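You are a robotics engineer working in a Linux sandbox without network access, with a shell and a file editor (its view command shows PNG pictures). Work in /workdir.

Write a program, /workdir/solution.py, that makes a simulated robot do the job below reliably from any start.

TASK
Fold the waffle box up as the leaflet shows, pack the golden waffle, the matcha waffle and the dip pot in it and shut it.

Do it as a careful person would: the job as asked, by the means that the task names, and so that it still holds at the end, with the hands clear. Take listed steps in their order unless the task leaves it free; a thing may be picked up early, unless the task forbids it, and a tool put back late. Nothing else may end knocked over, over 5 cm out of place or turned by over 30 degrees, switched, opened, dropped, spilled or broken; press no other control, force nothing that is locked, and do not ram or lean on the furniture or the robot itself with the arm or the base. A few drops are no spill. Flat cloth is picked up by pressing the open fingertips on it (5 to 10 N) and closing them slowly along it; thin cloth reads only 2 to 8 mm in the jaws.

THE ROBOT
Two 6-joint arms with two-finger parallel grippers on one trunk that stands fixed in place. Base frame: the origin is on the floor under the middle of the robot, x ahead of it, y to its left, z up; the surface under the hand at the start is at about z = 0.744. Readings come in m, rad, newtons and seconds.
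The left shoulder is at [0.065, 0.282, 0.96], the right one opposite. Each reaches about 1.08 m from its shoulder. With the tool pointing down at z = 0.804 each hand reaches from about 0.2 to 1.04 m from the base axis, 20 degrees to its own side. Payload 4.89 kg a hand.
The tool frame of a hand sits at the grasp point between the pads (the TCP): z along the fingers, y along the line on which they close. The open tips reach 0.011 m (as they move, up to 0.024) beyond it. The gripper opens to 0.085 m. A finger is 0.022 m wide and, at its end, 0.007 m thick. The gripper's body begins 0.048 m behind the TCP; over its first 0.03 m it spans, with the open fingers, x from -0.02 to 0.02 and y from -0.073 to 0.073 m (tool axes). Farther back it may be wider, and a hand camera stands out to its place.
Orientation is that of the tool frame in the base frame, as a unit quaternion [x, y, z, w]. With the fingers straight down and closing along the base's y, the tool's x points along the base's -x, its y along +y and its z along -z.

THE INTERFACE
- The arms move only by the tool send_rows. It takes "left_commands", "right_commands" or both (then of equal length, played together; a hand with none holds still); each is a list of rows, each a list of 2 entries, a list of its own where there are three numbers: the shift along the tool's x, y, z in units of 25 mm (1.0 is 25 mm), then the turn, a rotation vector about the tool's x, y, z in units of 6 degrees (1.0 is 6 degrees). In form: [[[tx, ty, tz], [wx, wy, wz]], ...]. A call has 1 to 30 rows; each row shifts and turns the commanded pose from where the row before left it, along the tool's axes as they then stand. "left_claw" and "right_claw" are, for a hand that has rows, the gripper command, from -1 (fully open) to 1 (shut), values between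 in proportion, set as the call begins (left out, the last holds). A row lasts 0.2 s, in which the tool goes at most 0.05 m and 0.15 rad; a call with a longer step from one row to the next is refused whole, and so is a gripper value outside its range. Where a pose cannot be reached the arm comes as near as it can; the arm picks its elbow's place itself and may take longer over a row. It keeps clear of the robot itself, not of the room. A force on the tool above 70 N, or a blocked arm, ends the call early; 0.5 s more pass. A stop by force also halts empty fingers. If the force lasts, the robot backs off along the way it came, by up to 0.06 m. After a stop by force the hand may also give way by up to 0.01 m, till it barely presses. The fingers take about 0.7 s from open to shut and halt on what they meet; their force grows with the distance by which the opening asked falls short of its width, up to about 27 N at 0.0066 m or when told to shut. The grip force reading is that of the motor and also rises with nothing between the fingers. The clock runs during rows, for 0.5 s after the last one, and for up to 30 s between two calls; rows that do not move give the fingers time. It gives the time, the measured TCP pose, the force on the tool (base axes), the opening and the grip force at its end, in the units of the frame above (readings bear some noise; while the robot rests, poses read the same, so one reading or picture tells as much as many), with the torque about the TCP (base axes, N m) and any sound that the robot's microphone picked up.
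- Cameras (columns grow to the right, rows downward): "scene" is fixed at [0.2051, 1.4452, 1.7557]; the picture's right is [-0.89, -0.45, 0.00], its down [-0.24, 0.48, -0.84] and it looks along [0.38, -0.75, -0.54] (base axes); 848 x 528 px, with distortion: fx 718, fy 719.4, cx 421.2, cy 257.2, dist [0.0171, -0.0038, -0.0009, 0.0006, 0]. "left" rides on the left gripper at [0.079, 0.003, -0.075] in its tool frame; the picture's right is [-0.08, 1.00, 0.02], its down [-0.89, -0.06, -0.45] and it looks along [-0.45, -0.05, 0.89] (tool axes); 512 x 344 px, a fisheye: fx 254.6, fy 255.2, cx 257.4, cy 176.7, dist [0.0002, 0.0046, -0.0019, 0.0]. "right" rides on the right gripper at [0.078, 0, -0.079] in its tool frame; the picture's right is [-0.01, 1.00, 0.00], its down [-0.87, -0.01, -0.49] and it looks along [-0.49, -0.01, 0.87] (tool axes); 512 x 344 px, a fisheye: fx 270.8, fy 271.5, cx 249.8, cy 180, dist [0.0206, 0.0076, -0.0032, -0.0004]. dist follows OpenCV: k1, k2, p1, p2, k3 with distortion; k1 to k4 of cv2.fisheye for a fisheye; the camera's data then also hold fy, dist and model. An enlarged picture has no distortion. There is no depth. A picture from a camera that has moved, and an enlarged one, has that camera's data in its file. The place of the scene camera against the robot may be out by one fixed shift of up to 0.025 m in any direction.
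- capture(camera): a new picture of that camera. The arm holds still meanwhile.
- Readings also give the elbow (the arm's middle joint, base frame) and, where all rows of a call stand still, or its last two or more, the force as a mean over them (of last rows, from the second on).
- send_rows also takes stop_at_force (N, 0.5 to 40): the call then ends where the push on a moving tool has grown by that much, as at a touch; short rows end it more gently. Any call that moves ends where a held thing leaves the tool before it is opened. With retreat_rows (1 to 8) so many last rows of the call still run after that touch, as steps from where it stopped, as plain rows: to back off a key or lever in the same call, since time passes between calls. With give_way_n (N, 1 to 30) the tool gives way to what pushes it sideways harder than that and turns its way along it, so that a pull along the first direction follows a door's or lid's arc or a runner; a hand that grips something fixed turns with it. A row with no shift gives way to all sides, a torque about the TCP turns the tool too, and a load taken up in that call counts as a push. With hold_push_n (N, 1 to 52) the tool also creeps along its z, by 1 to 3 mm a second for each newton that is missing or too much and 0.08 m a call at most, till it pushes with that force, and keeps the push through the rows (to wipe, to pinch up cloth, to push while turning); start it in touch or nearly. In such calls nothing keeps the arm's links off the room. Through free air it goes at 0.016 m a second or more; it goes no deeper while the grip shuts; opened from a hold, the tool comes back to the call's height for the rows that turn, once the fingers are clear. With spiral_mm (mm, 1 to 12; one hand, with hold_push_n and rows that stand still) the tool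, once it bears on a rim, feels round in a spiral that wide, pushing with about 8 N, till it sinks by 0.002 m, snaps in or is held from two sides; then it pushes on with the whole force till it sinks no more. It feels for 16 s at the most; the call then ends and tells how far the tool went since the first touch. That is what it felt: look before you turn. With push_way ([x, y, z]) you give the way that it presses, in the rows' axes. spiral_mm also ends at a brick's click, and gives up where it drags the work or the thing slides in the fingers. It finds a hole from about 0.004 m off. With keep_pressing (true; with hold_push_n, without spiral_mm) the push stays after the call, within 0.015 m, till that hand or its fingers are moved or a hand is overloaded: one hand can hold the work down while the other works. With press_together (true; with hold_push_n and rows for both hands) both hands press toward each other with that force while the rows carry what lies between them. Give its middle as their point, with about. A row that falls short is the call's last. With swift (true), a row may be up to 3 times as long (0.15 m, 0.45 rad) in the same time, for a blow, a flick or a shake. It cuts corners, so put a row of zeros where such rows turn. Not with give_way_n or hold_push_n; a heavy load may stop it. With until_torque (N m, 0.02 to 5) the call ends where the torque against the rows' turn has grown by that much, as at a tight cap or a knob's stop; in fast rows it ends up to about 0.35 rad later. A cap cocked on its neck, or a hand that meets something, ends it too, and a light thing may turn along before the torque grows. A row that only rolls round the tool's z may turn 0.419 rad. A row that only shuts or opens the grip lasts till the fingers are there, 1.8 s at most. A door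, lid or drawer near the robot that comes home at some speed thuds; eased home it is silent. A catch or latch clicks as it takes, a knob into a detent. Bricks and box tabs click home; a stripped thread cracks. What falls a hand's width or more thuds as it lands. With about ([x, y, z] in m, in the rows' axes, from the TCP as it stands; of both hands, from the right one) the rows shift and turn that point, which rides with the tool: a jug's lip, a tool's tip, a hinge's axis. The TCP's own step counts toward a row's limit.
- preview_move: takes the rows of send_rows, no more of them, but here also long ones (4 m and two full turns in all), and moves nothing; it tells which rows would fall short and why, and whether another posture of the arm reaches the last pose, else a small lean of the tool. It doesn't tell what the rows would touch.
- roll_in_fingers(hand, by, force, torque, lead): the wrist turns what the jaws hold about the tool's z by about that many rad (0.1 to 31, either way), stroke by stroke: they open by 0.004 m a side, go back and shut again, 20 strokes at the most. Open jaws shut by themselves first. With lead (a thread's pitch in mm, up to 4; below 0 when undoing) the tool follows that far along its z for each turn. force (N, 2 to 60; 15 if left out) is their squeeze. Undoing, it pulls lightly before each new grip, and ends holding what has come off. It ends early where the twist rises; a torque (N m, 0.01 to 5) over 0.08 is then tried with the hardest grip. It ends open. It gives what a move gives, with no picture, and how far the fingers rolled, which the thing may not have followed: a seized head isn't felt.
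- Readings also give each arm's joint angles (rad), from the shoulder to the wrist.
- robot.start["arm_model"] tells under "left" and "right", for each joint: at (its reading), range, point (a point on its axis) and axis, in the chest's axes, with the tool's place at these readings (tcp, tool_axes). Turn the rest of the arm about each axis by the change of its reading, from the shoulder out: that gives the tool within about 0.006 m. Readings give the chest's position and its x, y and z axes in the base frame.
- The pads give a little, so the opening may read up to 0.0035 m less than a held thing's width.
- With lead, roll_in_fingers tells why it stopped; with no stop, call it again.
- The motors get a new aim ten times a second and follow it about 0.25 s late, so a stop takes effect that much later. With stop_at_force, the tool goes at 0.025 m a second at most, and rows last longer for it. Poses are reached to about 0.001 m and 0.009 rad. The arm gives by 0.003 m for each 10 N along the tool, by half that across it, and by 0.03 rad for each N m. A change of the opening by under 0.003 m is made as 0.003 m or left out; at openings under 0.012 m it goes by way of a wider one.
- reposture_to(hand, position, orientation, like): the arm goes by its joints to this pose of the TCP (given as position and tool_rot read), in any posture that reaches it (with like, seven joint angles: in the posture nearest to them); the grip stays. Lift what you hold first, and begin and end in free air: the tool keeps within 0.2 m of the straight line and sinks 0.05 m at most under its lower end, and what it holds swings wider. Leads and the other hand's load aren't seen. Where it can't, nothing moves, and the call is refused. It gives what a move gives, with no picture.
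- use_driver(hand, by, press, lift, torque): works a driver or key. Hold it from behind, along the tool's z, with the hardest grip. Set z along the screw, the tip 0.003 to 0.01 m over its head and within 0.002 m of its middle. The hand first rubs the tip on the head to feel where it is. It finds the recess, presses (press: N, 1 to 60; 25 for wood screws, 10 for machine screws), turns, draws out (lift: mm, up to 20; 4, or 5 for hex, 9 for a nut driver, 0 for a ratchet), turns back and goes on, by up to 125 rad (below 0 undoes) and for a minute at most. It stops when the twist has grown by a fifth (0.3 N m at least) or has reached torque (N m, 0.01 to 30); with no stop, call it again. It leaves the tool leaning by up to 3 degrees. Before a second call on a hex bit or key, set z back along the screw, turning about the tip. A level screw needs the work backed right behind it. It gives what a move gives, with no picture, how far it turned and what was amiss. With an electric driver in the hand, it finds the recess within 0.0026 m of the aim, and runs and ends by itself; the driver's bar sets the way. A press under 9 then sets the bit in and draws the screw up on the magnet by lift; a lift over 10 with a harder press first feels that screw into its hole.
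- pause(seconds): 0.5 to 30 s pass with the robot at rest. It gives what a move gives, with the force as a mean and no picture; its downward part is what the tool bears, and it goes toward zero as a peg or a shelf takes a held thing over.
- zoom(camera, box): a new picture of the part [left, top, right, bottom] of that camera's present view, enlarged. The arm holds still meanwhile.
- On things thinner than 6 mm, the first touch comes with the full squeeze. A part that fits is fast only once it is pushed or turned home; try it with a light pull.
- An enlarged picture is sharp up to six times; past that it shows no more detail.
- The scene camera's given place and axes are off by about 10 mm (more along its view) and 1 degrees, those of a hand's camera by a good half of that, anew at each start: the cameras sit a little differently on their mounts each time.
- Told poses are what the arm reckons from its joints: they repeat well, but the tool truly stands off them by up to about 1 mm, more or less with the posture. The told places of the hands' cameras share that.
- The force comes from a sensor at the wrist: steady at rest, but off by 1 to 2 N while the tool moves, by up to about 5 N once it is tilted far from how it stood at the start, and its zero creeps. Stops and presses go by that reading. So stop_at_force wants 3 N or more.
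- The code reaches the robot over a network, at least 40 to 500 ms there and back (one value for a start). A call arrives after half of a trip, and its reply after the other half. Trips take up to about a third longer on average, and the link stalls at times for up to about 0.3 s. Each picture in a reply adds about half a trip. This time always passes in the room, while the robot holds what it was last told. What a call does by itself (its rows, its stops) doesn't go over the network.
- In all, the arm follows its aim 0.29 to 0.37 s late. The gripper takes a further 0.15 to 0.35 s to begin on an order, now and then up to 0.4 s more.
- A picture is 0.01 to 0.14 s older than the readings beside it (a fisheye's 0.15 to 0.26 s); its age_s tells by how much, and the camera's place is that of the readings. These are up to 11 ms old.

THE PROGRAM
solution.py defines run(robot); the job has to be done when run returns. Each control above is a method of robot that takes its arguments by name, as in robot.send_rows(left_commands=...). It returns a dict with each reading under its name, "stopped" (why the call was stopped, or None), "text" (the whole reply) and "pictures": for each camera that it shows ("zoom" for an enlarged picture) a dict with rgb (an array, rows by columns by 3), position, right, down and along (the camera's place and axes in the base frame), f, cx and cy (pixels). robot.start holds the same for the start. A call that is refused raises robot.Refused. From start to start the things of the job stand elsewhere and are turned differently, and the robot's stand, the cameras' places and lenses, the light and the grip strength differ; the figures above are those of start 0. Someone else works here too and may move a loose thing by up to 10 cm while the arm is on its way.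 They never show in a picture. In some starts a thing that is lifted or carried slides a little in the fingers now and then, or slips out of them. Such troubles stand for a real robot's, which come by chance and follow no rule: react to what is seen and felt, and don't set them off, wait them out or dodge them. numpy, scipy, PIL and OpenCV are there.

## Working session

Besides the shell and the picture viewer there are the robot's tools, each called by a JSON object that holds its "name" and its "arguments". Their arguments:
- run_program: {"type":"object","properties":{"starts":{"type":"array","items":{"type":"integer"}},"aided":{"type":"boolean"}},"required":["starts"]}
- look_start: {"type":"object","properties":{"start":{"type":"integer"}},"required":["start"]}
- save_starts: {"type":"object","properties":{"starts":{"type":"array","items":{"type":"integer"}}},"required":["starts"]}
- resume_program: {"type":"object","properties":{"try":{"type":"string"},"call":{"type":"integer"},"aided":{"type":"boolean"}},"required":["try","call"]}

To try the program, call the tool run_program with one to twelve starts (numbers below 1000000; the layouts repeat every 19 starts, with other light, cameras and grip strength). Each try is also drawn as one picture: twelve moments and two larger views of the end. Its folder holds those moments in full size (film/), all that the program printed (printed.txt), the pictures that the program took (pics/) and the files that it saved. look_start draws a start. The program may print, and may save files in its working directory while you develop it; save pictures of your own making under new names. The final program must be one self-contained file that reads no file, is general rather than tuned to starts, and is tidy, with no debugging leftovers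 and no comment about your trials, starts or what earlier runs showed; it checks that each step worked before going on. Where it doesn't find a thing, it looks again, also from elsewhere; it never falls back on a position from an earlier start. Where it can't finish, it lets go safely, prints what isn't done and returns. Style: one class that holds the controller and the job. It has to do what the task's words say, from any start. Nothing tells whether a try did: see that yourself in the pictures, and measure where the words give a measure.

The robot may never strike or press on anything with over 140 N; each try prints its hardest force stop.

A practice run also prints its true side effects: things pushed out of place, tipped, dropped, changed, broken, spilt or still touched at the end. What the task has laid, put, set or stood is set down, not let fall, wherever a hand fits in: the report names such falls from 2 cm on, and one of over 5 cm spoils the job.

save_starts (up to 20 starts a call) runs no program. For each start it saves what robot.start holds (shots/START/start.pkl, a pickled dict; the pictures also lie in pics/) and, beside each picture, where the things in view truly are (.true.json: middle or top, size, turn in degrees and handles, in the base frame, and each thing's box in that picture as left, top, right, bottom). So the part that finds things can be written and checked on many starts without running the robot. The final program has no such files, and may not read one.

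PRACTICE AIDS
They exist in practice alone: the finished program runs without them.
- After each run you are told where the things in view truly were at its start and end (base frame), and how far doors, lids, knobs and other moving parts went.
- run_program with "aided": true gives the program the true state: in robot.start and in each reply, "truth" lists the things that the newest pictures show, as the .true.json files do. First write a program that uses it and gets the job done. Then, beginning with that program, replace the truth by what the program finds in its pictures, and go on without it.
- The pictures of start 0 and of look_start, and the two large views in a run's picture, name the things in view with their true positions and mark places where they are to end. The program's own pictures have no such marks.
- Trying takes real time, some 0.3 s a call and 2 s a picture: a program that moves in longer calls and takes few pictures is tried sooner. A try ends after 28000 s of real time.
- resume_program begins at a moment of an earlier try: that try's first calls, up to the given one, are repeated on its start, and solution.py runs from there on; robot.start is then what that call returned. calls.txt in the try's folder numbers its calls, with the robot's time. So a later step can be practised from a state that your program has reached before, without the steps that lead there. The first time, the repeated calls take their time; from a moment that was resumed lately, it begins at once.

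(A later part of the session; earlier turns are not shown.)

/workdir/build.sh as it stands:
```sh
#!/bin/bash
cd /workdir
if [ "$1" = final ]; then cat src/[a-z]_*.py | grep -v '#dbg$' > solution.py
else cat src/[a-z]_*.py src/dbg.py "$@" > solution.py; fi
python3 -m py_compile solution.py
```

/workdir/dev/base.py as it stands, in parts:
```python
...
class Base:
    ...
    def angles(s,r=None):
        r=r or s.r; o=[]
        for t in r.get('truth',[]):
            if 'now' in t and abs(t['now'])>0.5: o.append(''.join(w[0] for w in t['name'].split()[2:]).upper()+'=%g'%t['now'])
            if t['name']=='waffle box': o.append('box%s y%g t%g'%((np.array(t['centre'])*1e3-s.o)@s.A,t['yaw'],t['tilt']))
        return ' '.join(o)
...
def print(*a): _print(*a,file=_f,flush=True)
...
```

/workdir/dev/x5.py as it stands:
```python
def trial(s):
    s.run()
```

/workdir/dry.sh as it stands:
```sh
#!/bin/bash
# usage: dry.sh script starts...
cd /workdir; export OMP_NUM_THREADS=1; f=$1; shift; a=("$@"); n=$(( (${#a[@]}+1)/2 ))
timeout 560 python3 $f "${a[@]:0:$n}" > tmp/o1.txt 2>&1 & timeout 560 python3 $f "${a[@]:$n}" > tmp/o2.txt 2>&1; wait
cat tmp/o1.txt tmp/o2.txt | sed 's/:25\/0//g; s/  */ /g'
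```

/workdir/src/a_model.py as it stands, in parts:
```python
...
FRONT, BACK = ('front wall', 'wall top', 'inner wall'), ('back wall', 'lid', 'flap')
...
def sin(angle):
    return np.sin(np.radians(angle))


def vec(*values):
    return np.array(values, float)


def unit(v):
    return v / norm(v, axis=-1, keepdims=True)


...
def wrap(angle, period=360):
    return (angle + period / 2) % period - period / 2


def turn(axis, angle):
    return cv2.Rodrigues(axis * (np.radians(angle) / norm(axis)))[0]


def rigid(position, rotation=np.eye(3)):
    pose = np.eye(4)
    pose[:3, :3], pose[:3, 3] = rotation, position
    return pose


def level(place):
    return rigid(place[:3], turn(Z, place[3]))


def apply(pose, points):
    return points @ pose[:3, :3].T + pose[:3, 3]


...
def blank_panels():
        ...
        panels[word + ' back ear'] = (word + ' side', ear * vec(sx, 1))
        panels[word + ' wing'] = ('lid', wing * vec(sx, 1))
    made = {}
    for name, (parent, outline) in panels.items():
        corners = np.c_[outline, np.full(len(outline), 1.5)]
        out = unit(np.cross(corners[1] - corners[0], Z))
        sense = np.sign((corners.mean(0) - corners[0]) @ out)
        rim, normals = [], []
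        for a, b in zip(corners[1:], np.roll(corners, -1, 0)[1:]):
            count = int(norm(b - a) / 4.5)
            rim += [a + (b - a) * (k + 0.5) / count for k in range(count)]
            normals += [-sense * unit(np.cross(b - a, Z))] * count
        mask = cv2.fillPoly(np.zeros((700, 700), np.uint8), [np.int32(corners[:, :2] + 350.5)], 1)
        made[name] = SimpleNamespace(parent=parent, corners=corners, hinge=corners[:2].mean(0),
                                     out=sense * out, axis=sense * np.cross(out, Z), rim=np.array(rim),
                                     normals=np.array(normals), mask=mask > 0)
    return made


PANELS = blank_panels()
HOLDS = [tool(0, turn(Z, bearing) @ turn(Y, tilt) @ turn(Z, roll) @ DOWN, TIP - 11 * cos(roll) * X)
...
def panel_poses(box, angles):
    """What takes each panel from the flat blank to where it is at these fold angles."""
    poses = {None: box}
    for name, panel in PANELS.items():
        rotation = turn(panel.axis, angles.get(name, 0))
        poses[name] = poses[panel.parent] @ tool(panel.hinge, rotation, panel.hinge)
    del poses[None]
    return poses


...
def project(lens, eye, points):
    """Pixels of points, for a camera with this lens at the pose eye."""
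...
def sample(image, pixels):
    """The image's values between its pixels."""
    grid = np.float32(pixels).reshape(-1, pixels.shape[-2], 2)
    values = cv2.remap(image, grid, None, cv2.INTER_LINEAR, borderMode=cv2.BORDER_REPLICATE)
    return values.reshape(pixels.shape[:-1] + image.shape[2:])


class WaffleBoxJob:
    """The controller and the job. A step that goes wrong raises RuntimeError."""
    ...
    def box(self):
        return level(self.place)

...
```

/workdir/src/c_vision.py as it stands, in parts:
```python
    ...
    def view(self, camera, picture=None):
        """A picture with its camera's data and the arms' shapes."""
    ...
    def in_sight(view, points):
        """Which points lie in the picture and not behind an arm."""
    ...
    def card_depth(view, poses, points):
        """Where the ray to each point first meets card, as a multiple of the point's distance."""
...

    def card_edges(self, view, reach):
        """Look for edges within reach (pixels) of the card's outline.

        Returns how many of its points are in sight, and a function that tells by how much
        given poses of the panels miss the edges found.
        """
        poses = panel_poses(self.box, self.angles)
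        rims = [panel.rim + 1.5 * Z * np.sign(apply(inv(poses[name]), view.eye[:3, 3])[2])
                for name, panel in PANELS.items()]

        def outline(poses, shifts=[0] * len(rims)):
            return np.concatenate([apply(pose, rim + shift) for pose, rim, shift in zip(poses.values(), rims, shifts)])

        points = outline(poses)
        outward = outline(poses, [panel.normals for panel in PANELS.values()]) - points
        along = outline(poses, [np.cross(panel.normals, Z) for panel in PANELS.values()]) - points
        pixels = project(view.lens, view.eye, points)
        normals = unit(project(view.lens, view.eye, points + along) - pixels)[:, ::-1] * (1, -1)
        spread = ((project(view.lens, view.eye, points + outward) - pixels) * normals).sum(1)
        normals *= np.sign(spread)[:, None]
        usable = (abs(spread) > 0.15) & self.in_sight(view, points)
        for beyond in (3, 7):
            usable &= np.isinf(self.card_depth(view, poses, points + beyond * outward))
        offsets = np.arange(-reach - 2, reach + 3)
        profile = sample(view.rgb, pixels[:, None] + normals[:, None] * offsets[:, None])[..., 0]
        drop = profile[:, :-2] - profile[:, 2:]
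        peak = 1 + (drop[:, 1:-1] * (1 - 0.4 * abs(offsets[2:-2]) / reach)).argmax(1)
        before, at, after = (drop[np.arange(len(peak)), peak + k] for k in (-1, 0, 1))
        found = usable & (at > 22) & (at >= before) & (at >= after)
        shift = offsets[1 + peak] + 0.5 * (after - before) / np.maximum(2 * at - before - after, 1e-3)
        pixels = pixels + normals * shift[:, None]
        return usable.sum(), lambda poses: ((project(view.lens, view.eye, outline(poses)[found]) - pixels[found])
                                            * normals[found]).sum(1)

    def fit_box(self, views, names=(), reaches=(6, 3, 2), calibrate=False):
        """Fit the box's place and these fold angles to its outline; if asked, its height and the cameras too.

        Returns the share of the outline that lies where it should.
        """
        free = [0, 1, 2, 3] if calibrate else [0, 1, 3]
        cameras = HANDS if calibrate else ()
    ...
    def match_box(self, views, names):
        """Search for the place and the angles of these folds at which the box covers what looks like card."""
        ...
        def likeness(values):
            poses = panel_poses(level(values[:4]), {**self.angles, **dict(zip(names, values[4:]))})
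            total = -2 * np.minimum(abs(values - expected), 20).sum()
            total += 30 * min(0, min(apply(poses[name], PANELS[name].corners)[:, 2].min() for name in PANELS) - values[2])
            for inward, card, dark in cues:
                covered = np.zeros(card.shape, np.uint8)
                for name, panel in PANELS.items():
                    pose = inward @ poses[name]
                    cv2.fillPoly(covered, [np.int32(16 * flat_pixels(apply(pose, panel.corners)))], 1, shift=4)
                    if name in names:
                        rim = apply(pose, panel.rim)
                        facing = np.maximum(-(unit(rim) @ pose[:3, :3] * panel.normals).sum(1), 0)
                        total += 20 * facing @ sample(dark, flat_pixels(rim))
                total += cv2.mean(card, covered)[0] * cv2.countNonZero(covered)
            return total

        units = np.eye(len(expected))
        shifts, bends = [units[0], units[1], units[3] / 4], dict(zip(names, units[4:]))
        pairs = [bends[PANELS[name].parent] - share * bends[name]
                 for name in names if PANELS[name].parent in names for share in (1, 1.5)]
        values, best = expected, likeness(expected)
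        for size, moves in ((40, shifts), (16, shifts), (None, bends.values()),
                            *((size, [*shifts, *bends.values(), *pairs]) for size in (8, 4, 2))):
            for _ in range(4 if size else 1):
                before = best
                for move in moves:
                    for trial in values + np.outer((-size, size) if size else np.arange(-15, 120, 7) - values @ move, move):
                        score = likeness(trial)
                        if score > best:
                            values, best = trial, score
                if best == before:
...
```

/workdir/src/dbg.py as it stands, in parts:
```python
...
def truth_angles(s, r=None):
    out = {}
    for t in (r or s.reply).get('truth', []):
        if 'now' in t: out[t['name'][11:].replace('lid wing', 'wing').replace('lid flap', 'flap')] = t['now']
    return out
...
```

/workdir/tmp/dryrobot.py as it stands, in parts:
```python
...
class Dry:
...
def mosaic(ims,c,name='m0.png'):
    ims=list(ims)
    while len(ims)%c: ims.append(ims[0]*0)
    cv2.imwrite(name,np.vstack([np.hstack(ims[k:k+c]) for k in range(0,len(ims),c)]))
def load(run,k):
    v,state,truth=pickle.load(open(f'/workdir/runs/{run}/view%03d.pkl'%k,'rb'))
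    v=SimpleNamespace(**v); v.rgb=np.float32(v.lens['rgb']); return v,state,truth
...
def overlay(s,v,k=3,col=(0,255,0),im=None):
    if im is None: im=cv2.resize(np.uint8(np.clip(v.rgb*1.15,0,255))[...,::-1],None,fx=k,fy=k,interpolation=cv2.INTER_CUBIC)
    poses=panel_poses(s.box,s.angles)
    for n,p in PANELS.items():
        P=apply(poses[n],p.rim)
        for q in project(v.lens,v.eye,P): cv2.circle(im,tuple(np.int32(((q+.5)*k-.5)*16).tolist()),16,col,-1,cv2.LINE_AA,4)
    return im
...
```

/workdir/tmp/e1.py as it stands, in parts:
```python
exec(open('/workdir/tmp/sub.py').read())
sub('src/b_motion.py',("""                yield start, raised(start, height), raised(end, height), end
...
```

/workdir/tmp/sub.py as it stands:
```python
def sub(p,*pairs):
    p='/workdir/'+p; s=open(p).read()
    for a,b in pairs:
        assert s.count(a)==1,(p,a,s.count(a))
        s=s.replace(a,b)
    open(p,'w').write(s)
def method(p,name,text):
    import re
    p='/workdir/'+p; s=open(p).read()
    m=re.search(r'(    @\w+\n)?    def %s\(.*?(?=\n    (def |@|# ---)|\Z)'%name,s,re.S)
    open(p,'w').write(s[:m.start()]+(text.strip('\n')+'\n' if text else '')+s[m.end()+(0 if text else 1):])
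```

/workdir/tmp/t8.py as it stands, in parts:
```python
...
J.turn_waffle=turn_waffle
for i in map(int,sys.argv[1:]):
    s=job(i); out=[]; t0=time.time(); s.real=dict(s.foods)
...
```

```bash
cd /workdir && cat > tmp/mkbench.py <<'EOF'
exec(open('/workdir/tmp/dryrobot.py').read())
import glob,re
out=[]
for d in sorted(glob.glob('/workdir/runs/0[4-9]*')):
    run=d.split('/')[-1]
    if run<'049' or not os.path.exists(d+'/log.txt'): continue
    L=open(d+'/log.txt').read().split('\n'); known={}
    for a,b in zip(L,L[1:]):
        m=re.match(r'\d+ view (\d+)',a)
        if not m: continue
        k=int(m[1]); v,st,tr=load(run,k)
        if not tr: continue
        s=SimpleNamespace(reply=dict(truth=tr)); known.update(truth_angles(s))
        if 'fit_box' not in b or k<17: continue
        T={t['name']:t for t in tr}
        if 'waffle box' not in T: continue
        t=T['waffle box']; ang={**dict.fromkeys(PANELS,0),**st['angles'],**known}
        ang['floor']=t['tilt']; ang['back wall']-=t['tilt']
        place=np.r_[0,0,0,t['yaw']]
        place[:3]=np.array(t['centre'])*1e3-apply(panel_poses(level(place),ang)['floor'],vec(0,-.8,1.5)); place[2]=st['place'][2]
        out.append((run,k,place,ang))
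pickle.dump(out,open('bench.pkl','wb')); print(len(out))
EOF
python3 tmp/mkbench.py
cat > tmp/bench.py <<'EOF'
exec(open('/workdir/tmp/dryrobot.py').read())
B=pickle.load(open('bench.pkl','rb')); s=WaffleBoxJob(Dry(0)); s.note=lambda *a:0; s.box_error=s.angle_error=lambda *a:''
res=[]; t0=time.time()
for j in range(int(sys.argv[1]),len(B),2):
    run,k,place,ang=B[j]; v,st,tr=load(run,k); s.trim=st['trim']; rng=np.random.default_rng(j)
    s.place=place+np.r_[rng.uniform(-5,5,2),0,rng.uniform(-1.5,1.5)]
    s.angles={n:a+(rng.uniform(-1,1)*(2 if 'side' in n or (ang['inner wall']>90 and n in FRONT) else 6) if a>4 else 0) for n,a in ang.items()}
    s.look=lambda *a: v
    s.corner,s.leaflet=st['corner'],st['leaflet']
    names=[]
    for group in (('floor',), ('front wall', 'inner wall'), ('back wall', 'lid')): names += group * bool(4 < s.angles[group[0]] < 80)
    s.match_box([v],names); e0=apply(inv(level(place)),s.place[:3]); sh=s.fit_box([v],names)
    e=apply(inv(level(place)),s.place[:3])
    res.append((j,run,k,sh,e0[0],e0[1],e[0],e[1],wrap(s.place[3]-place[3]),max([0]+[abs(s.angles[n]-ang[n]) for n in names])))
pickle.dump(res,open('res%s.pkl'%sys.argv[1],'wb')); print('%.1f s each'%((time.time()-t0)/len(res)))
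EOF
cat > tmp/bsum.py <<'EOF'
import pickle,numpy as np,sys
R=sorted(pickle.load(open('/workdir/tmp/res0.pkl','rb'))+pickle.load(open('/workdir/tmp/res1.pkl','rb')))
A=np.array([r[3:] for r in R]); e0=np.hypot(A[:,1],A[:,2]); e=np.hypot(A[:,3],A[:,4])
p=lambda a:'/'.join('%.1f'%x for x in np.percentile(a,[50,80,95,100]))
print('n',len(R),'match',p(e0),'fit',p(e),'mean %.1f %.1f'%tuple(np.median(A[:,3:5],0)),'yaw',p(abs(A[:,5])),'ang',p(A[:,6]),'share %.2f/%.2f/%.2f'%tuple(np.percentile(A[:,0],[5,20,50])))
if len(sys.argv)>1:
    for k in np.argsort(-e)[:int(sys.argv[1])]: print(*R[k][:3],np.round(A[k],1))
EOF
./dry.sh tmp/bench.py 0 1; python3 tmp/bsum.py 8
```

```text
126
0.1 s each
0.1 s each
n 126 match 1.6/3.2/7.0/17.0 fit 1.3/2.3/4.5/12.4 mean 0.3 -0.0 yaw 0.3/0.5/0.6/2.5 ang 1.3/5.2/9.8/41.9 share 0.35/0.55/0.71
97 053_start2 57 [ 0.3  4.   3.9  7.5  9.9 -0.1  4.5]
116 055_start2 43 [ 0.4  0.6 -7.8  1.6 -9.2 -0.6  6. ]
101 053_start2 61 [ 0.   0.4 -8.6  0.4 -8.6 -0.1  8. ]
31 050_start1 43 [ 0.3  0.   0.3 -4.8  7.1 -2.5  0. ]
119 055_start2 46 [ 0.5  0.6 -0.   2.5  5.5  0.3 10. ]
98 053_start2 58 [ 0.3  1.8 -6.   0.1  5.1 -1.8  5.1]
112 055_start2 39 [ 0.4 -0.6 -5.   0.7 -4.4 -0.4  3.7]
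123 059_start2 54 [ 0.6 -0.4 -0.3  0.9  4.4 -0.2  9.7]
```

```bash
cd /workdir && cp -r src tmp/src_059 && cat > tmp/ed.py <<'EOF'
exec(open('/workdir/tmp/sub.py').read())
sub('src/a_model.py',("for a, b in zip(corners[1:], np.roll(corners, -1, 0)[1:]):","for a, b in zip(corners, np.roll(corners, -1, 0)):"),
("""normals=np.array(normals), mask=mask > 0)
""","""normals=np.array(normals), mask=mask > 0)
    for panel in made.values():
        panel.cut = np.all([norm(panel.rim - a, axis=1) + norm(panel.rim - b, axis=1) > norm(a - b) + 1e-6
                            for a, b, *_ in (other.corners for other in made.values())], 0)
"""))
sub('src/c_vision.py',("total += 20 * facing @ sample","total += 20 * (facing * panel.cut) @ sample"))
method('src/c_vision.py','card_edges','''
    def card_edges(self, view, reach):
        """Look for edges within reach (pixels) of the card's outline.

        Returns how many of its points are in sight, and a function that tells by how much
        given poses of the panels miss the edges found.
        """
        poses = panel_poses(self.box, self.angles)
        rims, acrosses, alongs = [], [], []
        for name, panel in PANELS.items():
            alongs.append(np.cross(panel.normals, Z))
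            rays = unit(panel.rim - apply(inv(poses[name]), view.eye[:3, 3]))
            across = unit(np.cross(rays, alongs[-1]))
            acrosses.append(across * np.sign((across * panel.normals).sum(1, keepdims=True)))
            cut_in_view = (rays * panel.normals).sum(1) < 0
            overhang = np.where(panel.cut, abs(across[:, 2]) * np.where(cut_in_view, P_['band'], 1), 1)
            rims.append(panel.rim + 1.5 * overhang[:, None] * acrosses[-1])

        def outline(poses, shifts=[0] * len(rims)):
            return np.concatenate([apply(pose, rim + shift) for pose, rim, shift in zip(poses.values(), rims, shifts)])

        points = outline(poses)
        across, along = outline(poses, acrosses) - points, outline(poses, alongs) - points
        pixels = project(view.lens, view.eye, points)
        normals = unit(project(view.lens, view.eye, points + across) - pixels)
        usable = self.in_sight(view, points)
        for beyond in (2, 6):
            usable &= np.isinf(self.card_depth(view, poses, points + beyond * across))
        offsets = np.arange(-reach - 2, reach + 3)
        profile = np.mean([sample(view.rgb, project(view.lens, view.eye, points + aside * along)[:, None]
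                                  + normals[:, None] * offsets[:, None]) for aside in P_['aside']], 0) @ P_['mix']
        drop = profile[:, :-2] - profile[:, 2:]
        peak = 1 + (drop[:, 1:-1] * (1 - 0.4 * abs(offsets[2:-2]) / reach)).argmax(1)
        before, at, after = (drop[np.arange(len(peak)), peak + k] for k in (-1, 0, 1))
        found = usable & (at > P_['least']) & (at >= before) & (at >= after)
        shift = offsets[1 + peak] + 0.5 * (after - before) / np.maximum(2 * at - before - after, 1e-3)
        pixels = pixels + normals * shift[:, None]
        self.edges = pixels, usable, found  #dbg
        return usable.sum(), lambda poses: ((project(view.lens, view.eye, outline(poses)[found]) - pixels[found])
                                            * normals[found]).sum(1)
''')
sub('tmp/bench.py',("B=pickle","P_=dict(band=0,aside=(-5,-2.5,0,2.5,5),mix=(1,0,0),least=22,free=0); P_.update(eval('dict(%s)'%os.environ.get('P','')))\nB=pickle"),
("    s.match_box","    if P_['free']: names+=[n for n in ('left wing','right wing','flap') if s.angles[n]>4]\n    s.match_box"))
EOF
python3 tmp/ed.py; ./build.sh dev/x5.py; for p in "" "band=-1,aside=(0,)" "band=.5" "mix=(1,0,-1),least=12" "mix=(1,0,-1),least=12,band=.5" "mix=(1,0,-.6),least=15,band=.3" "mix=(1,0,-1),least=12,band=.5,free=1"; do echo "$p"; P="$p" ./dry.sh tmp/bench.py 0 1 >/dev/null; python3 tmp/bsum.py; done
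```

```text
n 126 match 1.6/3.1/6.8/17.0 fit 1.3/2.4/7.1/16.7 mean 0.6 -0.2 yaw 0.3/0.5/0.8/3.0 ang 1.2/5.2/10.8/42.1 share 0.45/0.54/0.67
band=-1,aside=(0,)
n 126 match 1.6/3.1/6.8/17.0 fit 1.3/2.5/6.7/17.6 mean 0.4 -0.2 yaw 0.4/0.5/0.9/1.4 ang 1.0/6.2/13.9/41.3 share 0.40/0.51/0.63
band=.5
n 126 match 1.6/3.1/6.8/17.0 fit 1.3/2.2/6.5/16.5 mean 0.5 -0.3 yaw 0.3/0.5/0.7/2.8 ang 1.2/4.8/11.2/42.5 share 0.44/0.57/0.68
mix=(1,0,-1),least=12
n 126 match 1.6/3.1/6.8/17.0 fit 1.3/2.1/5.8/15.2 mean 0.4 -0.3 yaw 0.3/0.5/0.8/1.4 ang 1.3/4.8/9.8/42.2 share 0.35/0.49/0.61
mix=(1,0,-1),least=12,band=.5
n 126 match 1.6/3.1/6.8/17.0 fit 1.2/2.1/6.5/16.4 mean 0.4 -0.3 yaw 0.3/0.5/0.8/2.9 ang 1.3/4.8/11.0/42.6 share 0.38/0.51/0.64
mix=(1,0,-.6),least=15,band=.3
n 126 match 1.6/3.1/6.8/17.0 fit 1.3/2.1/6.2/14.8 mean 0.6 -0.3 yaw 0.3/0.5/0.7/3.1 ang 1.1/5.1/11.2/42.4 share 0.43/0.58/0.68
mix=(1,0,-1),least=12,band=.5,free=1
n 126 match 1.7/3.1/7.4/17.0 fit 1.3/2.3/7.1/15.1 mean 0.4 -0.5 yaw 0.3/0.5/0.7/2.8 ang 2.1/10.0/25.7/62.6 share 0.40/0.56/0.65
```

```bash
cd /workdir && P="mix=(1,0,-.6),least=15,band=.3" ./dry.sh tmp/bench.py 0 1 >/dev/null; python3 tmp/bsum.py 16
cat > tmp/bshow.py <<'EOF'
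src=open('/workdir/tmp/bench.py').read()
src=src.replace("range(int(sys.argv[1]),len(B),2)","map(int,sys.argv[1:])").replace("res=[];","res=[]; ims=[];").split("pickle.dump")[0]
src+='''    im=overlay(s,v,1.5,(0,0,255))
    px,us,fo=s.edges
    s.place,s.angles=place,ang; im=overlay(s,v,1.5,(0,255,0),im) if os.environ.get('T') else im
    for q in px[fo]: cv2.circle(im,tuple(np.int32(((q+.5)*1.5-.5)*16).tolist()),16,(255,255,0),-1,cv2.LINE_AA,4)
    cv2.putText(im,'%d %s'%(j,np.round(res[-1][3:],1)),(5,20),0,.6,(255,255,255),2); ims.append(im)
mosaic(ims,2)
'''
exec(src)
EOF
P="mix=(1,0,-.6),least=15,band=.3" python3 tmp/bshow.py $(python3 tmp/bsum.py 4 | tail -4 | cut -d' ' -f1)
```

```text
n 126 match 1.6/3.1/6.8/17.0 fit 1.3/2.1/6.2/14.8 mean 0.6 -0.3 yaw 0.3/0.5/0.7/3.1 ang 1.1/5.1/11.2/42.4 share 0.43/0.58/0.68
97 053_start2 57 [ 0.3  4.   3.9  6.9 13.   3.1  6.8]
94 053_start2 54 [  0.4   5.9 -12.1   4.7 -12.7   0.1   1.2]
102 053_start2 62 [ 0.6  0.7 -8.5  0.7 -9.3  0.2  7.7]
116 055_start2 43 [ 0.5  0.6 -7.8  2.4 -7.4 -0.4  6. ]
99 053_start2 59 [ 0.5 -0.6 -1.2  0.  -7.6  0.2  5.1]
104 053_start2 64 [ 0.4  0.1 -7.   2.1 -6.4 -0.2  6. ]
96 053_start2 56 [ 0.6  3.8 -2.   6.1 -1.2  0.7  1.7]
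95 053_start2 55 [ 0.4 -0.6 -1.8 -6.1  0.5 -0.3  0.1]
101 053_start2 61 [ 0.3  0.4 -8.6  1.7 -5.3 -0.6  5.7]
19 050_start1 30 [ 0.6 -1.1  1.8 -0.6  5.  -0.1  0. ]
98 053_start2 58 [ 0.4  1.8 -6.   1.7 -4.6 -0.2  4. ]
35 050_start1 47 [ 0.6 -2.8 -3.3 -2.1 -3.1 -1.3  0. ]
103 053_start2 63 [ 0.6 -2.9 -1.6 -0.3 -3.5  0.3  6. ]
119 055_start2 46 [ 0.6  0.6 -0.   0.  -3.2 -0.5  0.2]
118 055_start2 45 [ 0.6  0.5  0.1  1.5 -2.8 -0.7  1.6]
114 055_start2 41 [ 0.6  1.1 -2.5 -2.  -2.4 -1.1  3. ]
```

View /workdir/tmp/m0.png

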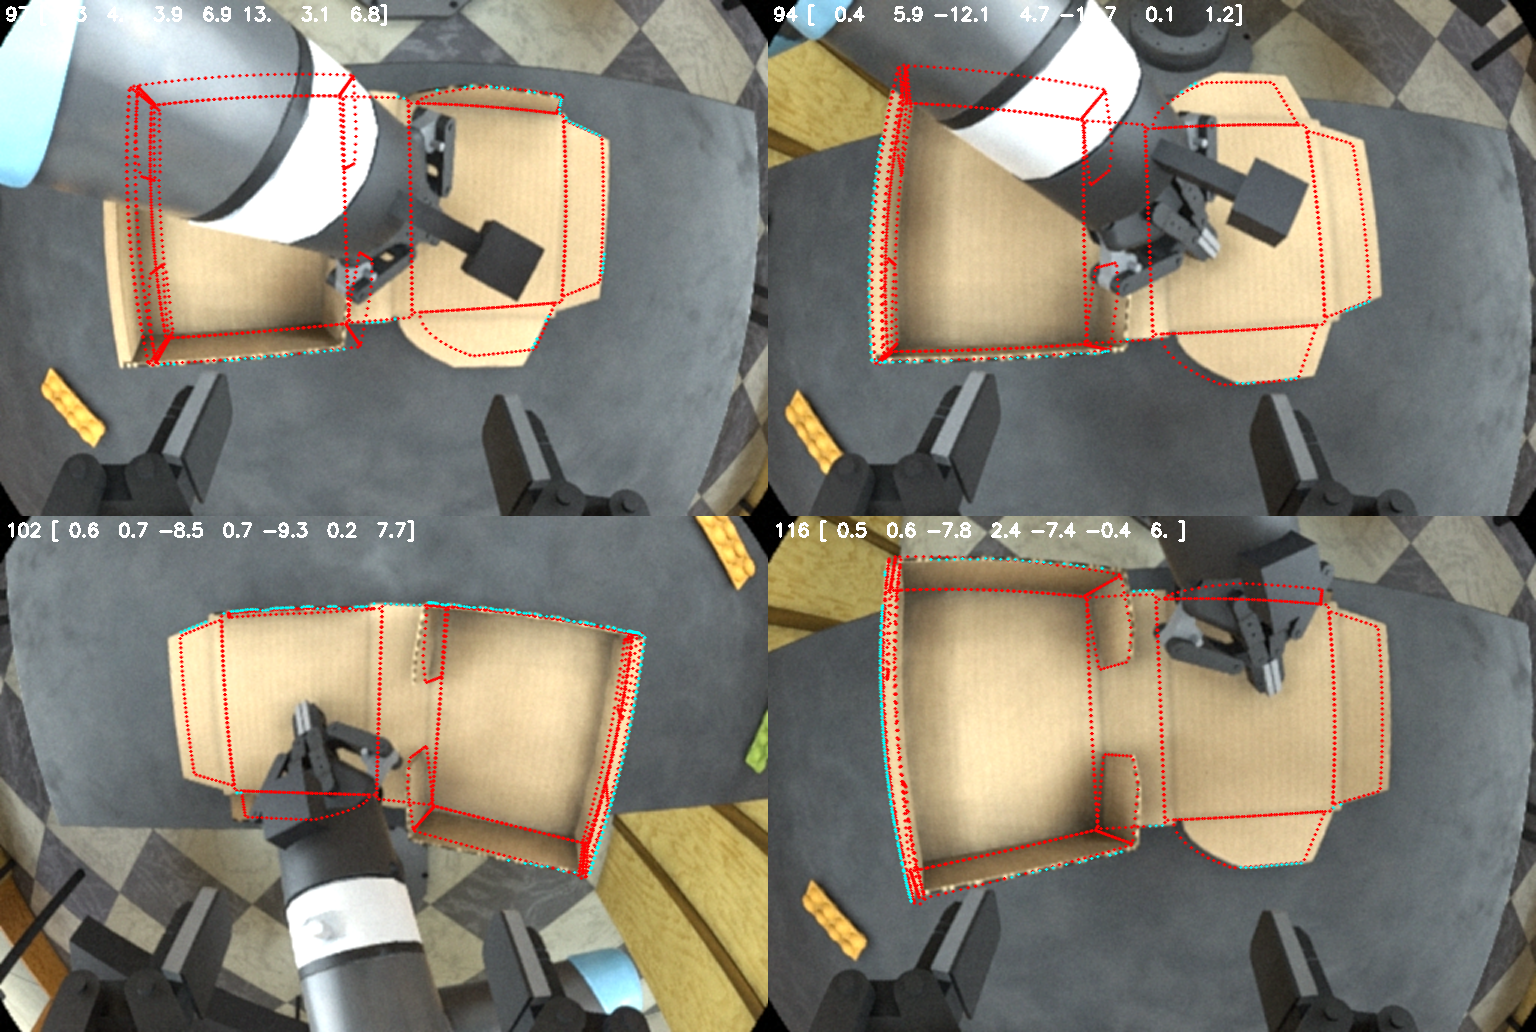

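```bash
cd /workdir && python3 - <<'EOF'
exec(open('/workdir/tmp/sub.py').read())
sub('tmp/bench.py',("    s.look=","    if ang['floor']: s.angles.update({'back wall':0,'lid':0})\n    s.look="))
EOF
cp solution.py tmp/sol_new.py; cat tmp/src_059/[a-z]_*.py src/dbg.py > solution.py; ./dry.sh tmp/bench.py 0 1 >/dev/null; echo OLD; python3 tmp/bsum.py; cp tmp/sol_new.py solution.py
for p in "band=.3" "mix=(1,0,-1),least=12,band=.3" "mix=(1,0,-.6),least=10,band=.3" "mix=(1,0,-.6),least=15,band=.3,free=1" "mix=(1,0,-.6),least=15,band=.3" ; do echo "$p"; P="$p" ./dry.sh tmp/bench.py 0 1 >/dev/null; python3 tmp/bsum.py; done; python3 tmp/bsum.py 10; P="mix=(1,0,-.6),least=15,band=.3" python3 tmp/bshow.py $(python3 tmp/bsum.py 4 | tail -4 | cut -d' ' -f1)
```

```text
OLD
n 126 match 1.7/3.4/6.8/17.0 fit 1.2/2.0/3.8/9.3 mean 0.4 -0.3 yaw 0.3/0.5/0.6/2.5 ang 1.3/5.2/8.9/41.9 share 0.44/0.63/0.72
band=.3
n 126 match 1.7/3.3/6.3/17.0 fit 1.2/2.1/4.9/12.7 mean 0.4 -0.3 yaw 0.3/0.5/0.6/1.3 ang 0.8/4.4/11.2/42.3 share 0.46/0.58/0.68
mix=(1,0,-1),least=12,band=.3
n 126 match 1.7/3.3/6.3/17.0 fit 1.2/2.0/5.5/13.9 mean 0.5 -0.4 yaw 0.3/0.5/0.7/1.3 ang 0.7/4.2/10.3/42.5 share 0.39/0.53/0.64
mix=(1,0,-.6),least=10,band=.3
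n 126 match 1.7/3.3/6.3/17.0 fit 1.2/2.1/5.2/13.7 mean 0.5 -0.4 yaw 0.3/0.5/0.6/1.3 ang 0.9/4.4/10.9/42.4 share 0.47/0.61/0.70
mix=(1,0,-.6),least=15,band=.3,free=1
n 126 match 1.7/3.1/6.3/17.0 fit 1.3/2.1/5.0/14.5 mean 0.5 -0.5 yaw 0.3/0.5/0.7/1.1 ang 2.4/6.9/23.0/62.5 share 0.49/0.62/0.70
mix=(1,0,-.6),least=15,band=.3
n 126 match 1.7/3.3/6.3/17.0 fit 1.2/2.0/5.0/14.5 mean 0.4 -0.4 yaw 0.3/0.5/0.7/1.3 ang 0.8/4.4/11.2/42.4 share 0.48/0.61/0.69
n 126 match 1.7/3.3/6.3/17.0 fit 1.2/2.0/5.0/14.5 mean 0.4 -0.4 yaw 0.3/0.5/0.7/1.3 ang 0.8/4.4/11.2/42.4 share 0.48/0.61/0.69
94 053_start2 54 [  0.4   7.  -10.4   4.7 -13.7   0.8   2. ]
102 053_start2 62 [ 0.6  0.7 -8.5  0.7 -9.1  0.2  7.5]
99 053_start2 59 [ 0.5 -0.6 -1.2  0.2 -7.6 -0.   5.1]
104 053_start2 64 [ 0.4  1.  -9.7  0.2 -7.3  0.2  7.9]
96 053_start2 56 [ 0.7  5.5 -3.   5.4 -3.   0.7  0.2]
97 053_start2 57 [ 0.6  3.  -2.4  5.  -1.7  1.2  0.2]
19 050_start1 30 [ 0.6 -1.1  1.8 -0.6  5.  -0.1  0. ]
98 053_start2 58 [ 0.5  1.8 -6.   1.2 -4.6  0.1  4.4]
35 050_start1 47 [ 0.6 -2.8 -3.3 -2.1 -3.1 -1.3  0. ]
119 055_start2 46 [ 0.6  0.6 -0.  -0.1 -3.2 -0.5  0.3]
```

View /workdir/tmp/m0.png

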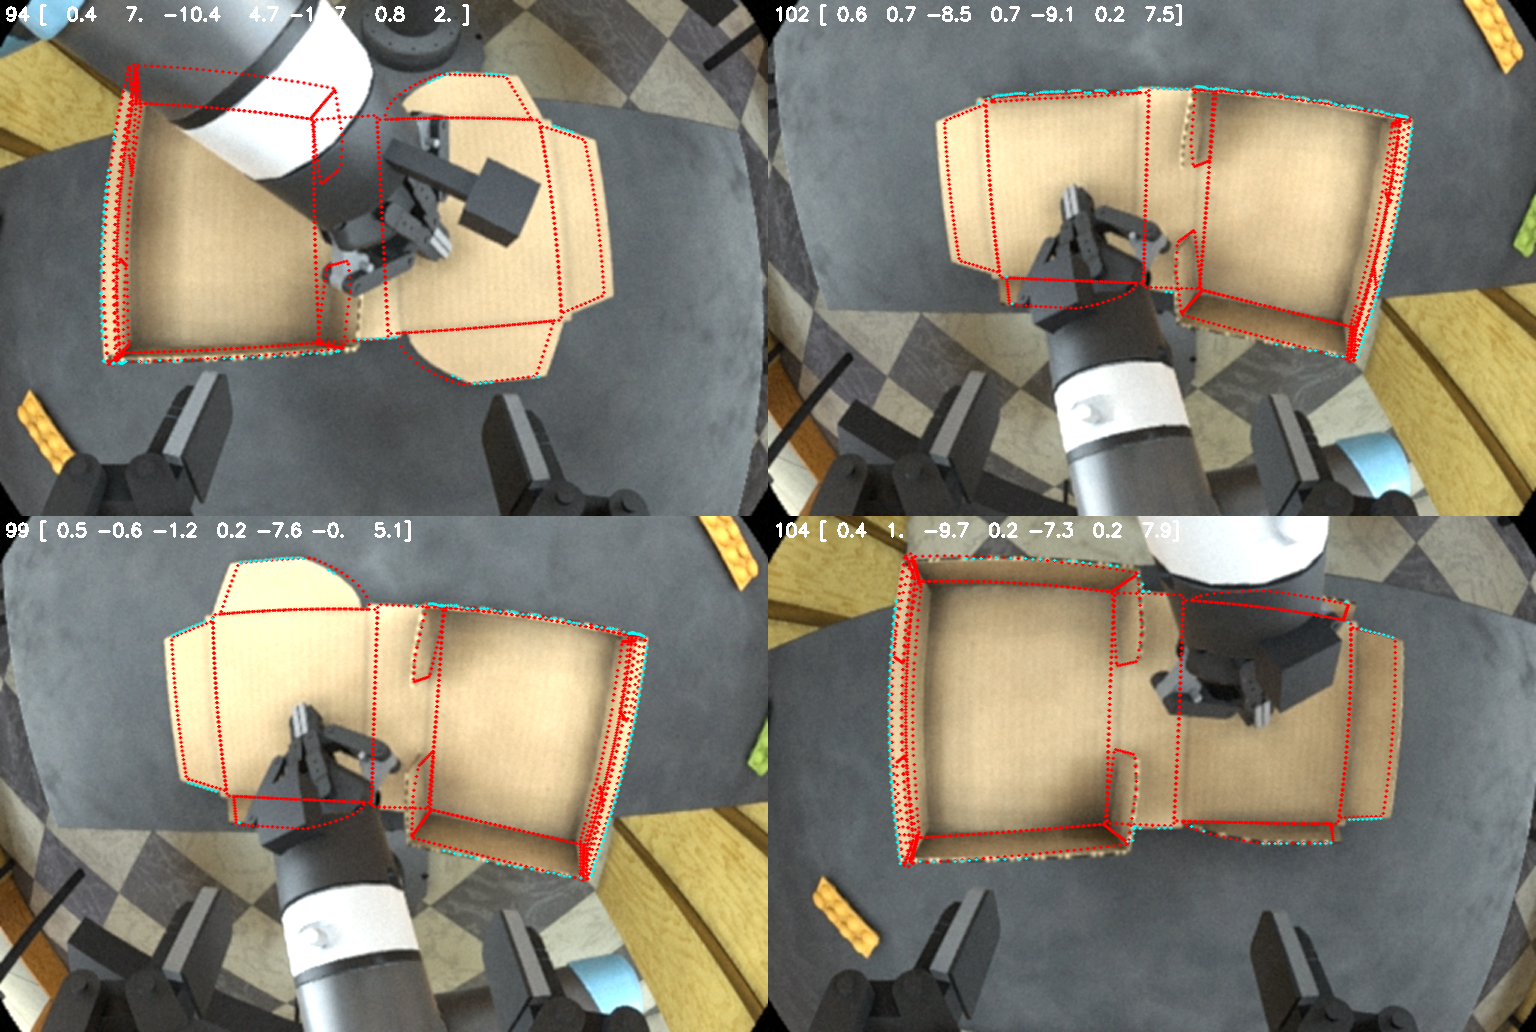

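```bash
cd /workdir && python3 - <<'EOF'
exec(open('/workdir/tmp/sub.py').read())
sub('tmp/bench.py',("sh=s.fit_box([v],names)","sh=s.fit_box([v],names,P_.get('r',(6,3,2)))"))
sub('src/c_vision.py',("""for share in (1, 1.5)]
""","""for share in (1, 1.5)]
        pairs += [share * bend + np.r_[self.box[:3, :3] @ PANELS[name].out, np.zeros(len(names) + 1)]
                  for name, bend in bends.items() for share in (-2, -1, -0.5, 0.5, 1, 2)]
"""))
EOF
./build.sh dev/x5.py
for p in "mix=(1,0,-.6),least=15,band=.3" "band=.3,r=(10,7,4,3,2)"  "mix=(1,0,-.6),least=15,band=.3,r=(10,7,4,3,2),free=1"  "mix=(1,0,-.6),least=15,band=.3,r=(10,7,4,3,2)" ; do echo "$p"; P="$p" ./dry.sh tmp/bench.py 0 1 >/dev/null; python3 tmp/bsum.py; done; python3 tmp/bsum.py 10; P="$p" python3 tmp/bshow.py $(python3 tmp/bsum.py 4 | tail -4 | cut -d' ' -f1)
```

```text
mix=(1,0,-.6),least=15,band=.3
n 126 match 1.7/2.9/5.5/12.8 fit 1.2/2.0/5.2/12.9 mean 0.4 -0.4 yaw 0.3/0.5/0.6/1.3 ang 0.9/4.4/10.3/42.4 share 0.49/0.60/0.69
band=.3,r=(10,7,4,3,2)
n 126 match 1.7/2.9/5.5/12.8 fit 1.2/2.4/5.6/14.4 mean 0.6 -0.3 yaw 0.3/0.5/0.6/1.3 ang 0.8/4.2/10.0/42.3 share 0.48/0.58/0.68
mix=(1,0,-.6),least=15,band=.3,r=(10,7,4,3,2),free=1
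n 126 match 1.8/3.2/5.2/12.8 fit 1.2/2.4/5.4/15.1 mean 0.6 -0.4 yaw 0.3/0.5/0.7/1.0 ang 2.6/6.0/16.2/701.3 share 0.52/0.61/0.70
mix=(1,0,-.6),least=15,band=.3,r=(10,7,4,3,2)
n 126 match 1.7/2.9/5.5/12.8 fit 1.2/2.2/5.7/15.1 mean 0.5 -0.4 yaw 0.3/0.5/0.6/1.3 ang 1.0/4.2/8.4/42.4 share 0.47/0.59/0.68
n 126 match 1.7/2.9/5.5/12.8 fit 1.2/2.2/5.7/15.1 mean 0.5 -0.4 yaw 0.3/0.5/0.6/1.3 ang 1.0/4.2/8.4/42.4 share 0.47/0.59/0.68
94 053_start2 54 [  0.4   6.  -11.3   4.4 -14.4   0.8   2.9]
102 053_start2 62 [ 0.6  0.7 -8.5  0.8 -9.2  0.2  7.5]
99 053_start2 59 [ 0.5 -0.6 -5.2  0.1 -7.6 -0.   5.1]
104 053_start2 64 [ 0.4  1.  -7.7  0.4 -7.2  0.2  7.7]
28 050_start1 39 [ 0.5  0.5  0.1  0.2  6.7 -0.2  0. ]
96 053_start2 56 [ 0.7  3.8 -4.   5.4 -2.9  0.7  0.2]
101 053_start2 61 [ 0.4 -0.4 -7.9  0.6 -5.7 -0.   6.1]
97 053_start2 57 [ 0.5  3.  -2.4  5.3 -1.9  1.3  0.1]
19 050_start1 30 [ 0.6 -1.1  1.8 -0.6  5.  -0.1  0. ]
98 053_start2 58 [ 0.5 -0.  -6.5  1.3 -4.6  0.   4.2]
```

View /workdir/tmp/m0.png

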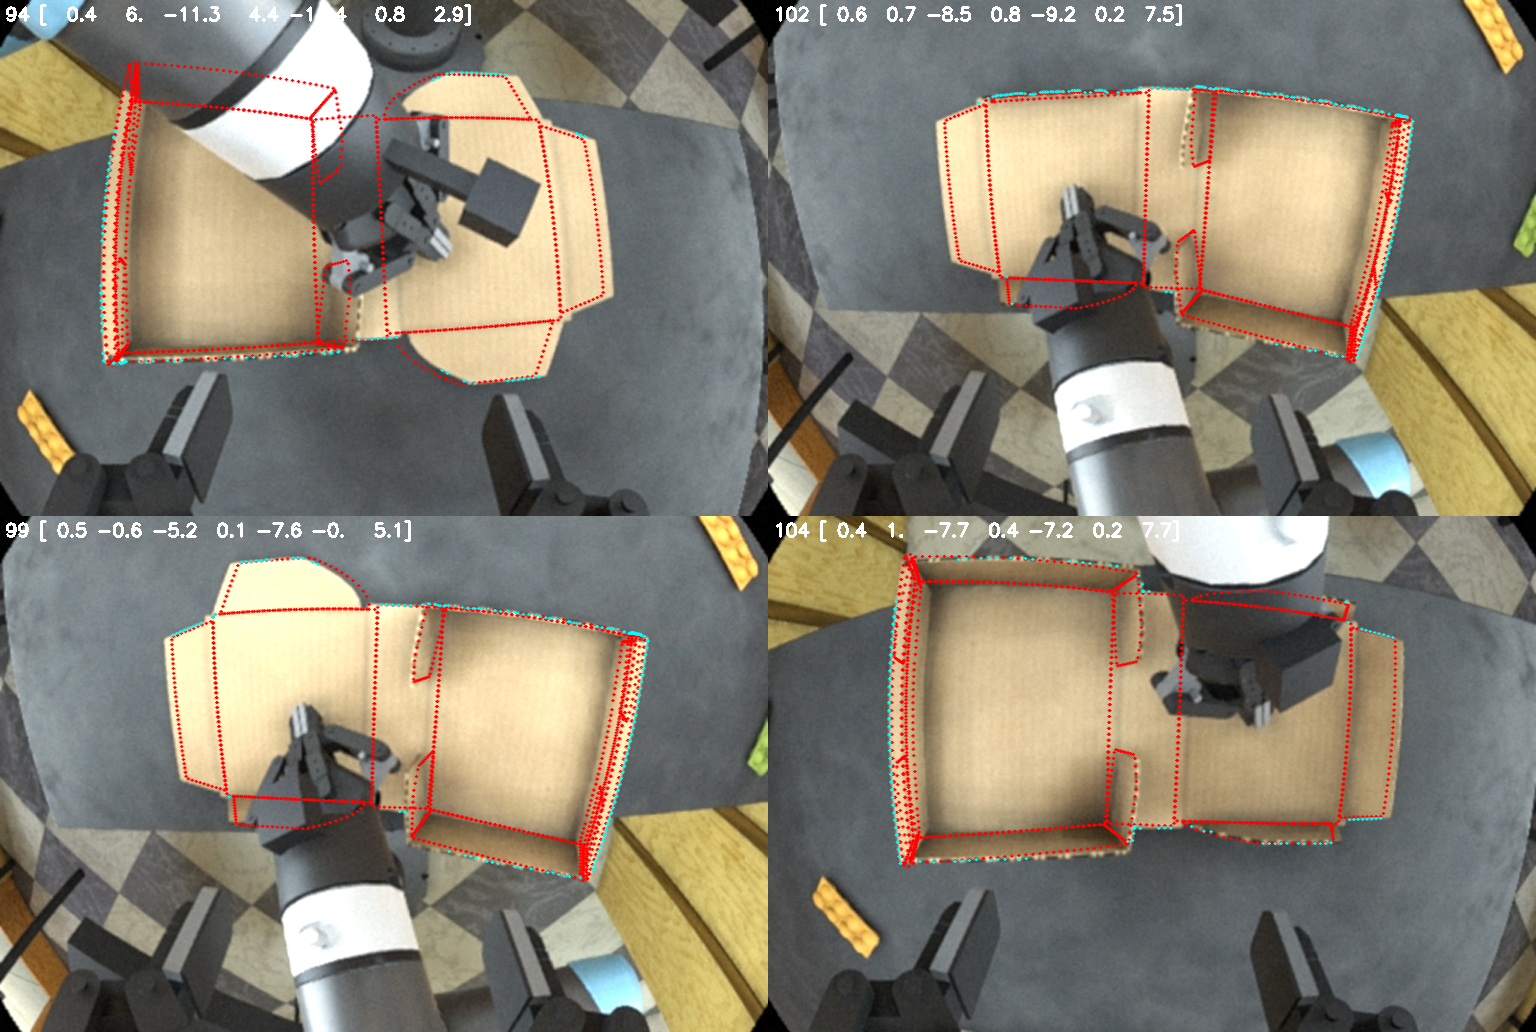

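```bash
cd /workdir && cat > tmp/bsum.py <<'EOF'
import pickle,numpy as np,sys
R=sorted(pickle.load(open('/workdir/tmp/res0.pkl','rb'))+pickle.load(open('/workdir/tmp/res1.pkl','rb'))); B=pickle.load(open('/workdir/tmp/bench.pkl','rb'))
A=np.array([r[3:] for r in R]); e0=np.hypot(A[:,1],A[:,2]); e=np.hypot(A[:,3],A[:,4])
g=np.array([2 if B[r[0]][3]['floor'] else 1 if B[r[0]][3]['front wall']>85 else 0 for r in R])
p=lambda a:'/'.join('%.1f'%x for x in np.percentile(a,[50,80,95,100]))
for k,n in enumerate(('early','tray','tipped')):
    m=g==k; print(' ',n,m.sum(),'match',p(e0[m]),'fit',p(e[m]),'ang',p(A[m,6]),'share %.2f/%.2f'%tuple(np.percentile(A[m,0],[5,50])))
if len(sys.argv)>1:
    for k in np.argsort(-e*(g<2))[:int(sys.argv[1])]: print(*R[k][:3],np.round(A[k],1))
EOF
python3 - <<'EOF'
exec(open('/workdir/tmp/sub.py').read())
sub('tmp/bench.py',("for j in range(int(sys.argv[1]),len(B),2):","for j,rep in product(range(int(sys.argv[1]),len(B),2),range(3)):"),("default_rng(j)","default_rng(j+1000*rep)"))
sub('tmp/bshow.py',('.replace("res=[];"','.replace("range(3)","range(1)").replace("res=[];"'))
EOF
cp solution.py tmp/sol_new.py; cat tmp/src_059/[a-z]_*.py src/dbg.py > solution.py; ./dry.sh tmp/bench.py 0 1 >/dev/null; echo OLD; python3 tmp/bsum.py; cp tmp/sol_new.py solution.py
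for p in "band=.3" "mix=(1,0,-.6),least=15,band=.3,r=(10,7,4,3,2)"  "mix=(1,0,-.6),least=15,band=.3,free=1"  "mix=(1,0,-.6),least=15,band=.3" ; do echo "$p"; P="$p" ./dry.sh tmp/bench.py 0 1 >/dev/null; python3 tmp/bsum.py; done; python3 tmp/bsum.py 12 | tail -12
```

```text
OLD
  early 180 match 1.3/2.1/3.1/5.0 fit 1.1/1.4/1.6/2.1 ang 0.0/5.2/8.8/21.6 share 0.62/0.75
  tray 105 match 2.2/4.1/7.4/27.2 fit 1.4/2.3/4.7/8.6 ang 2.5/6.2/12.7/42.1 share 0.42/0.71
  tipped 93 match 3.3/6.2/10.5/12.5 fit 1.5/2.8/4.3/19.4 ang 2.4/5.2/8.2/22.7 share 0.40/0.64
band=.3
  early 180 match 1.2/1.9/2.5/3.4 fit 1.1/1.4/1.7/2.9 ang 0.0/3.9/8.4/12.9 share 0.60/0.74
  tray 105 match 1.7/2.8/5.0/7.4 fit 1.3/2.2/4.8/6.7 ang 2.5/5.8/16.8/42.5 share 0.48/0.65
  tipped 93 match 3.3/6.2/9.6/14.0 fit 2.4/6.0/8.6/13.7 ang 1.4/4.2/7.6/8.3 share 0.41/0.57
mix=(1,0,-.6),least=15,band=.3,r=(10,7,4,3,2)
  early 180 match 1.2/1.9/2.5/3.4 fit 1.1/1.4/1.8/2.4 ang 0.0/3.9/8.2/62.0 share 0.59/0.73
  tray 105 match 1.7/2.8/5.0/7.4 fit 1.3/2.0/4.8/6.7 ang 2.3/5.6/16.0/42.6 share 0.50/0.65
  tipped 93 match 3.3/6.2/9.6/14.0 fit 2.4/6.3/8.7/15.1 ang 1.5/4.2/7.6/8.1 share 0.38/0.58
mix=(1,0,-.6),least=15,band=.3,free=1
  early 180 match 1.2/1.9/2.5/3.4 fit 1.1/1.4/1.8/2.4 ang 0.0/3.9/8.3/14.7 share 0.61/0.74
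  tray 105 match 1.8/2.9/4.8/8.6 fit 1.2/2.1/4.8/6.7 ang 2.9/8.1/42.3/724.3 share 0.52/0.71
  tipped 93 match 3.5/6.3/9.3/14.0 fit 2.4/5.8/7.9/13.3 ang 4.9/9.9/20.9/710.7 share 0.42/0.62
mix=(1,0,-.6),least=15,band=.3
  early 180 match 1.2/1.9/2.5/3.4 fit 1.1/1.4/1.8/2.4 ang 0.0/3.9/8.3/14.7 share 0.61/0.74
  tray 105 match 1.7/2.8/5.0/7.4 fit 1.2/2.0/3.8/6.2 ang 2.3/5.4/17.3/42.7 share 0.50/0.67
  tipped 93 match 3.3/6.2/9.6/14.0 fit 2.4/5.8/8.1/13.3 ang 1.3/4.2/7.7/8.1 share 0.38/0.59
35 050_start1 47 [ 0.6 -0.3  2.9 -0.8  6.2 -0.3 17.6]
22 050_start1 33 [ 0.6  2.7  4.   1.6  5.  -0.2  0. ]
28 050_start1 39 [ 0.5 -1.1  1.2 -0.9  5.2 -0.5  0. ]
19 050_start1 30 [ 0.5 -0.7 -7.4 -0.1 -5.  -0.   0. ]
19 050_start1 30 [ 0.6 -1.1  1.8 -0.6  5.  -0.1  0. ]
28 050_start1 39 [ 0.5  0.9 -5.  -0.3 -3.8 -0.4  0. ]
21 050_start1 32 [ 0.5 -0.7  2.2 -1.3  3.6 -0.9  0. ]
35 050_start1 47 [ 0.6 -2.8 -3.3 -2.1 -3.1 -1.3  0. ]
19 050_start1 30 [ 0.6  0.7 -5.   0.2 -3.3  0.1  0. ]
125 059_start2 60 [ 0.6  1.2  1.1  2.   2.1 -0.2  6.4]
108 055_start2 35 [ 0.7  1.8 -0.2  2.6 -0.2  0.2  0. ]
89 053_start2 49 [ 0.7  2.1 -0.1  2.1  1.5  0.4  1. ]
```

```bash
cd /workdir && python3 - <<'EOF'
exec(open('/workdir/tmp/sub.py').read())
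sub('src/c_vision.py',("        usable = self.in_sight(view, points)\n","        usable = self.in_sight(view, points)\n        if P_.get('lidonly') and self.angles['floor'] > 4:\n            usable &= apply(inv(self.box), points)[:, 1] > 115\n"))
sub('src/a_model.py',("""    poses = {None: box}
    for name, panel in PANELS.items():
        rotation = turn(panel.axis, angles.get(name, 0))
""","""    sag = min(0, angles.get('back wall', 0))  # a back wall can only slope down to a lid that lies flat
    poses = {None: box @ rigid(-53.2 * sin(sag) * Z)}
    for name, panel in PANELS.items():
        rotation = turn(panel.axis, angles.get(name, 0) - sag * (name == 'lid'))
"""))
sub('tmp/bench.py',("    s.match_box","    if P_.get('sag') and ang['floor']: names+=['back wall']; s.angles['back wall']=-3\n    s.match_box"))
EOF
./build.sh dev/x5.py; b="mix=(1,0,-.6),least=15,band=.3"
for p in "$b,lidonly=1" "$b,lidonly=1,r=(10,6,3,2)"  "$b,sag=1"  "$b,sag=1,r=(10,6,3,2)" ; do echo "$p"; P="$p" ./dry.sh tmp/bench.py 0 1 >/dev/null; python3 tmp/bsum.py | tail -1; done
```

```text
mix=(1,0,-.6),least=15,band=.3,lidonly=1
  tipped 93 match 3.3/6.2/9.6/14.0 fit 1.8/3.2/4.0/8.3 ang 2.0/4.8/7.0/11.0 share 0.48/0.69
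mix=(1,0,-.6),least=15,band=.3,lidonly=1,r=(10,6,3,2)
  tipped 93 match 3.3/6.2/9.6/14.0 fit 1.8/3.1/4.0/8.3 ang 2.0/4.8/7.0/11.0 share 0.48/0.70
mix=(1,0,-.6),least=15,band=.3,sag=1
  tipped 93 match 1.6/3.3/5.6/14.8 fit 1.3/2.2/3.4/9.4 ang 2.5/4.1/10.2/18.4 share 0.51/0.74
mix=(1,0,-.6),least=15,band=.3,sag=1,r=(10,6,3,2)
  tipped 93 match 1.6/3.3/5.6/14.8 fit 1.3/2.3/3.5/9.4 ang 2.2/4.0/10.1/18.5 share 0.52/0.73
```

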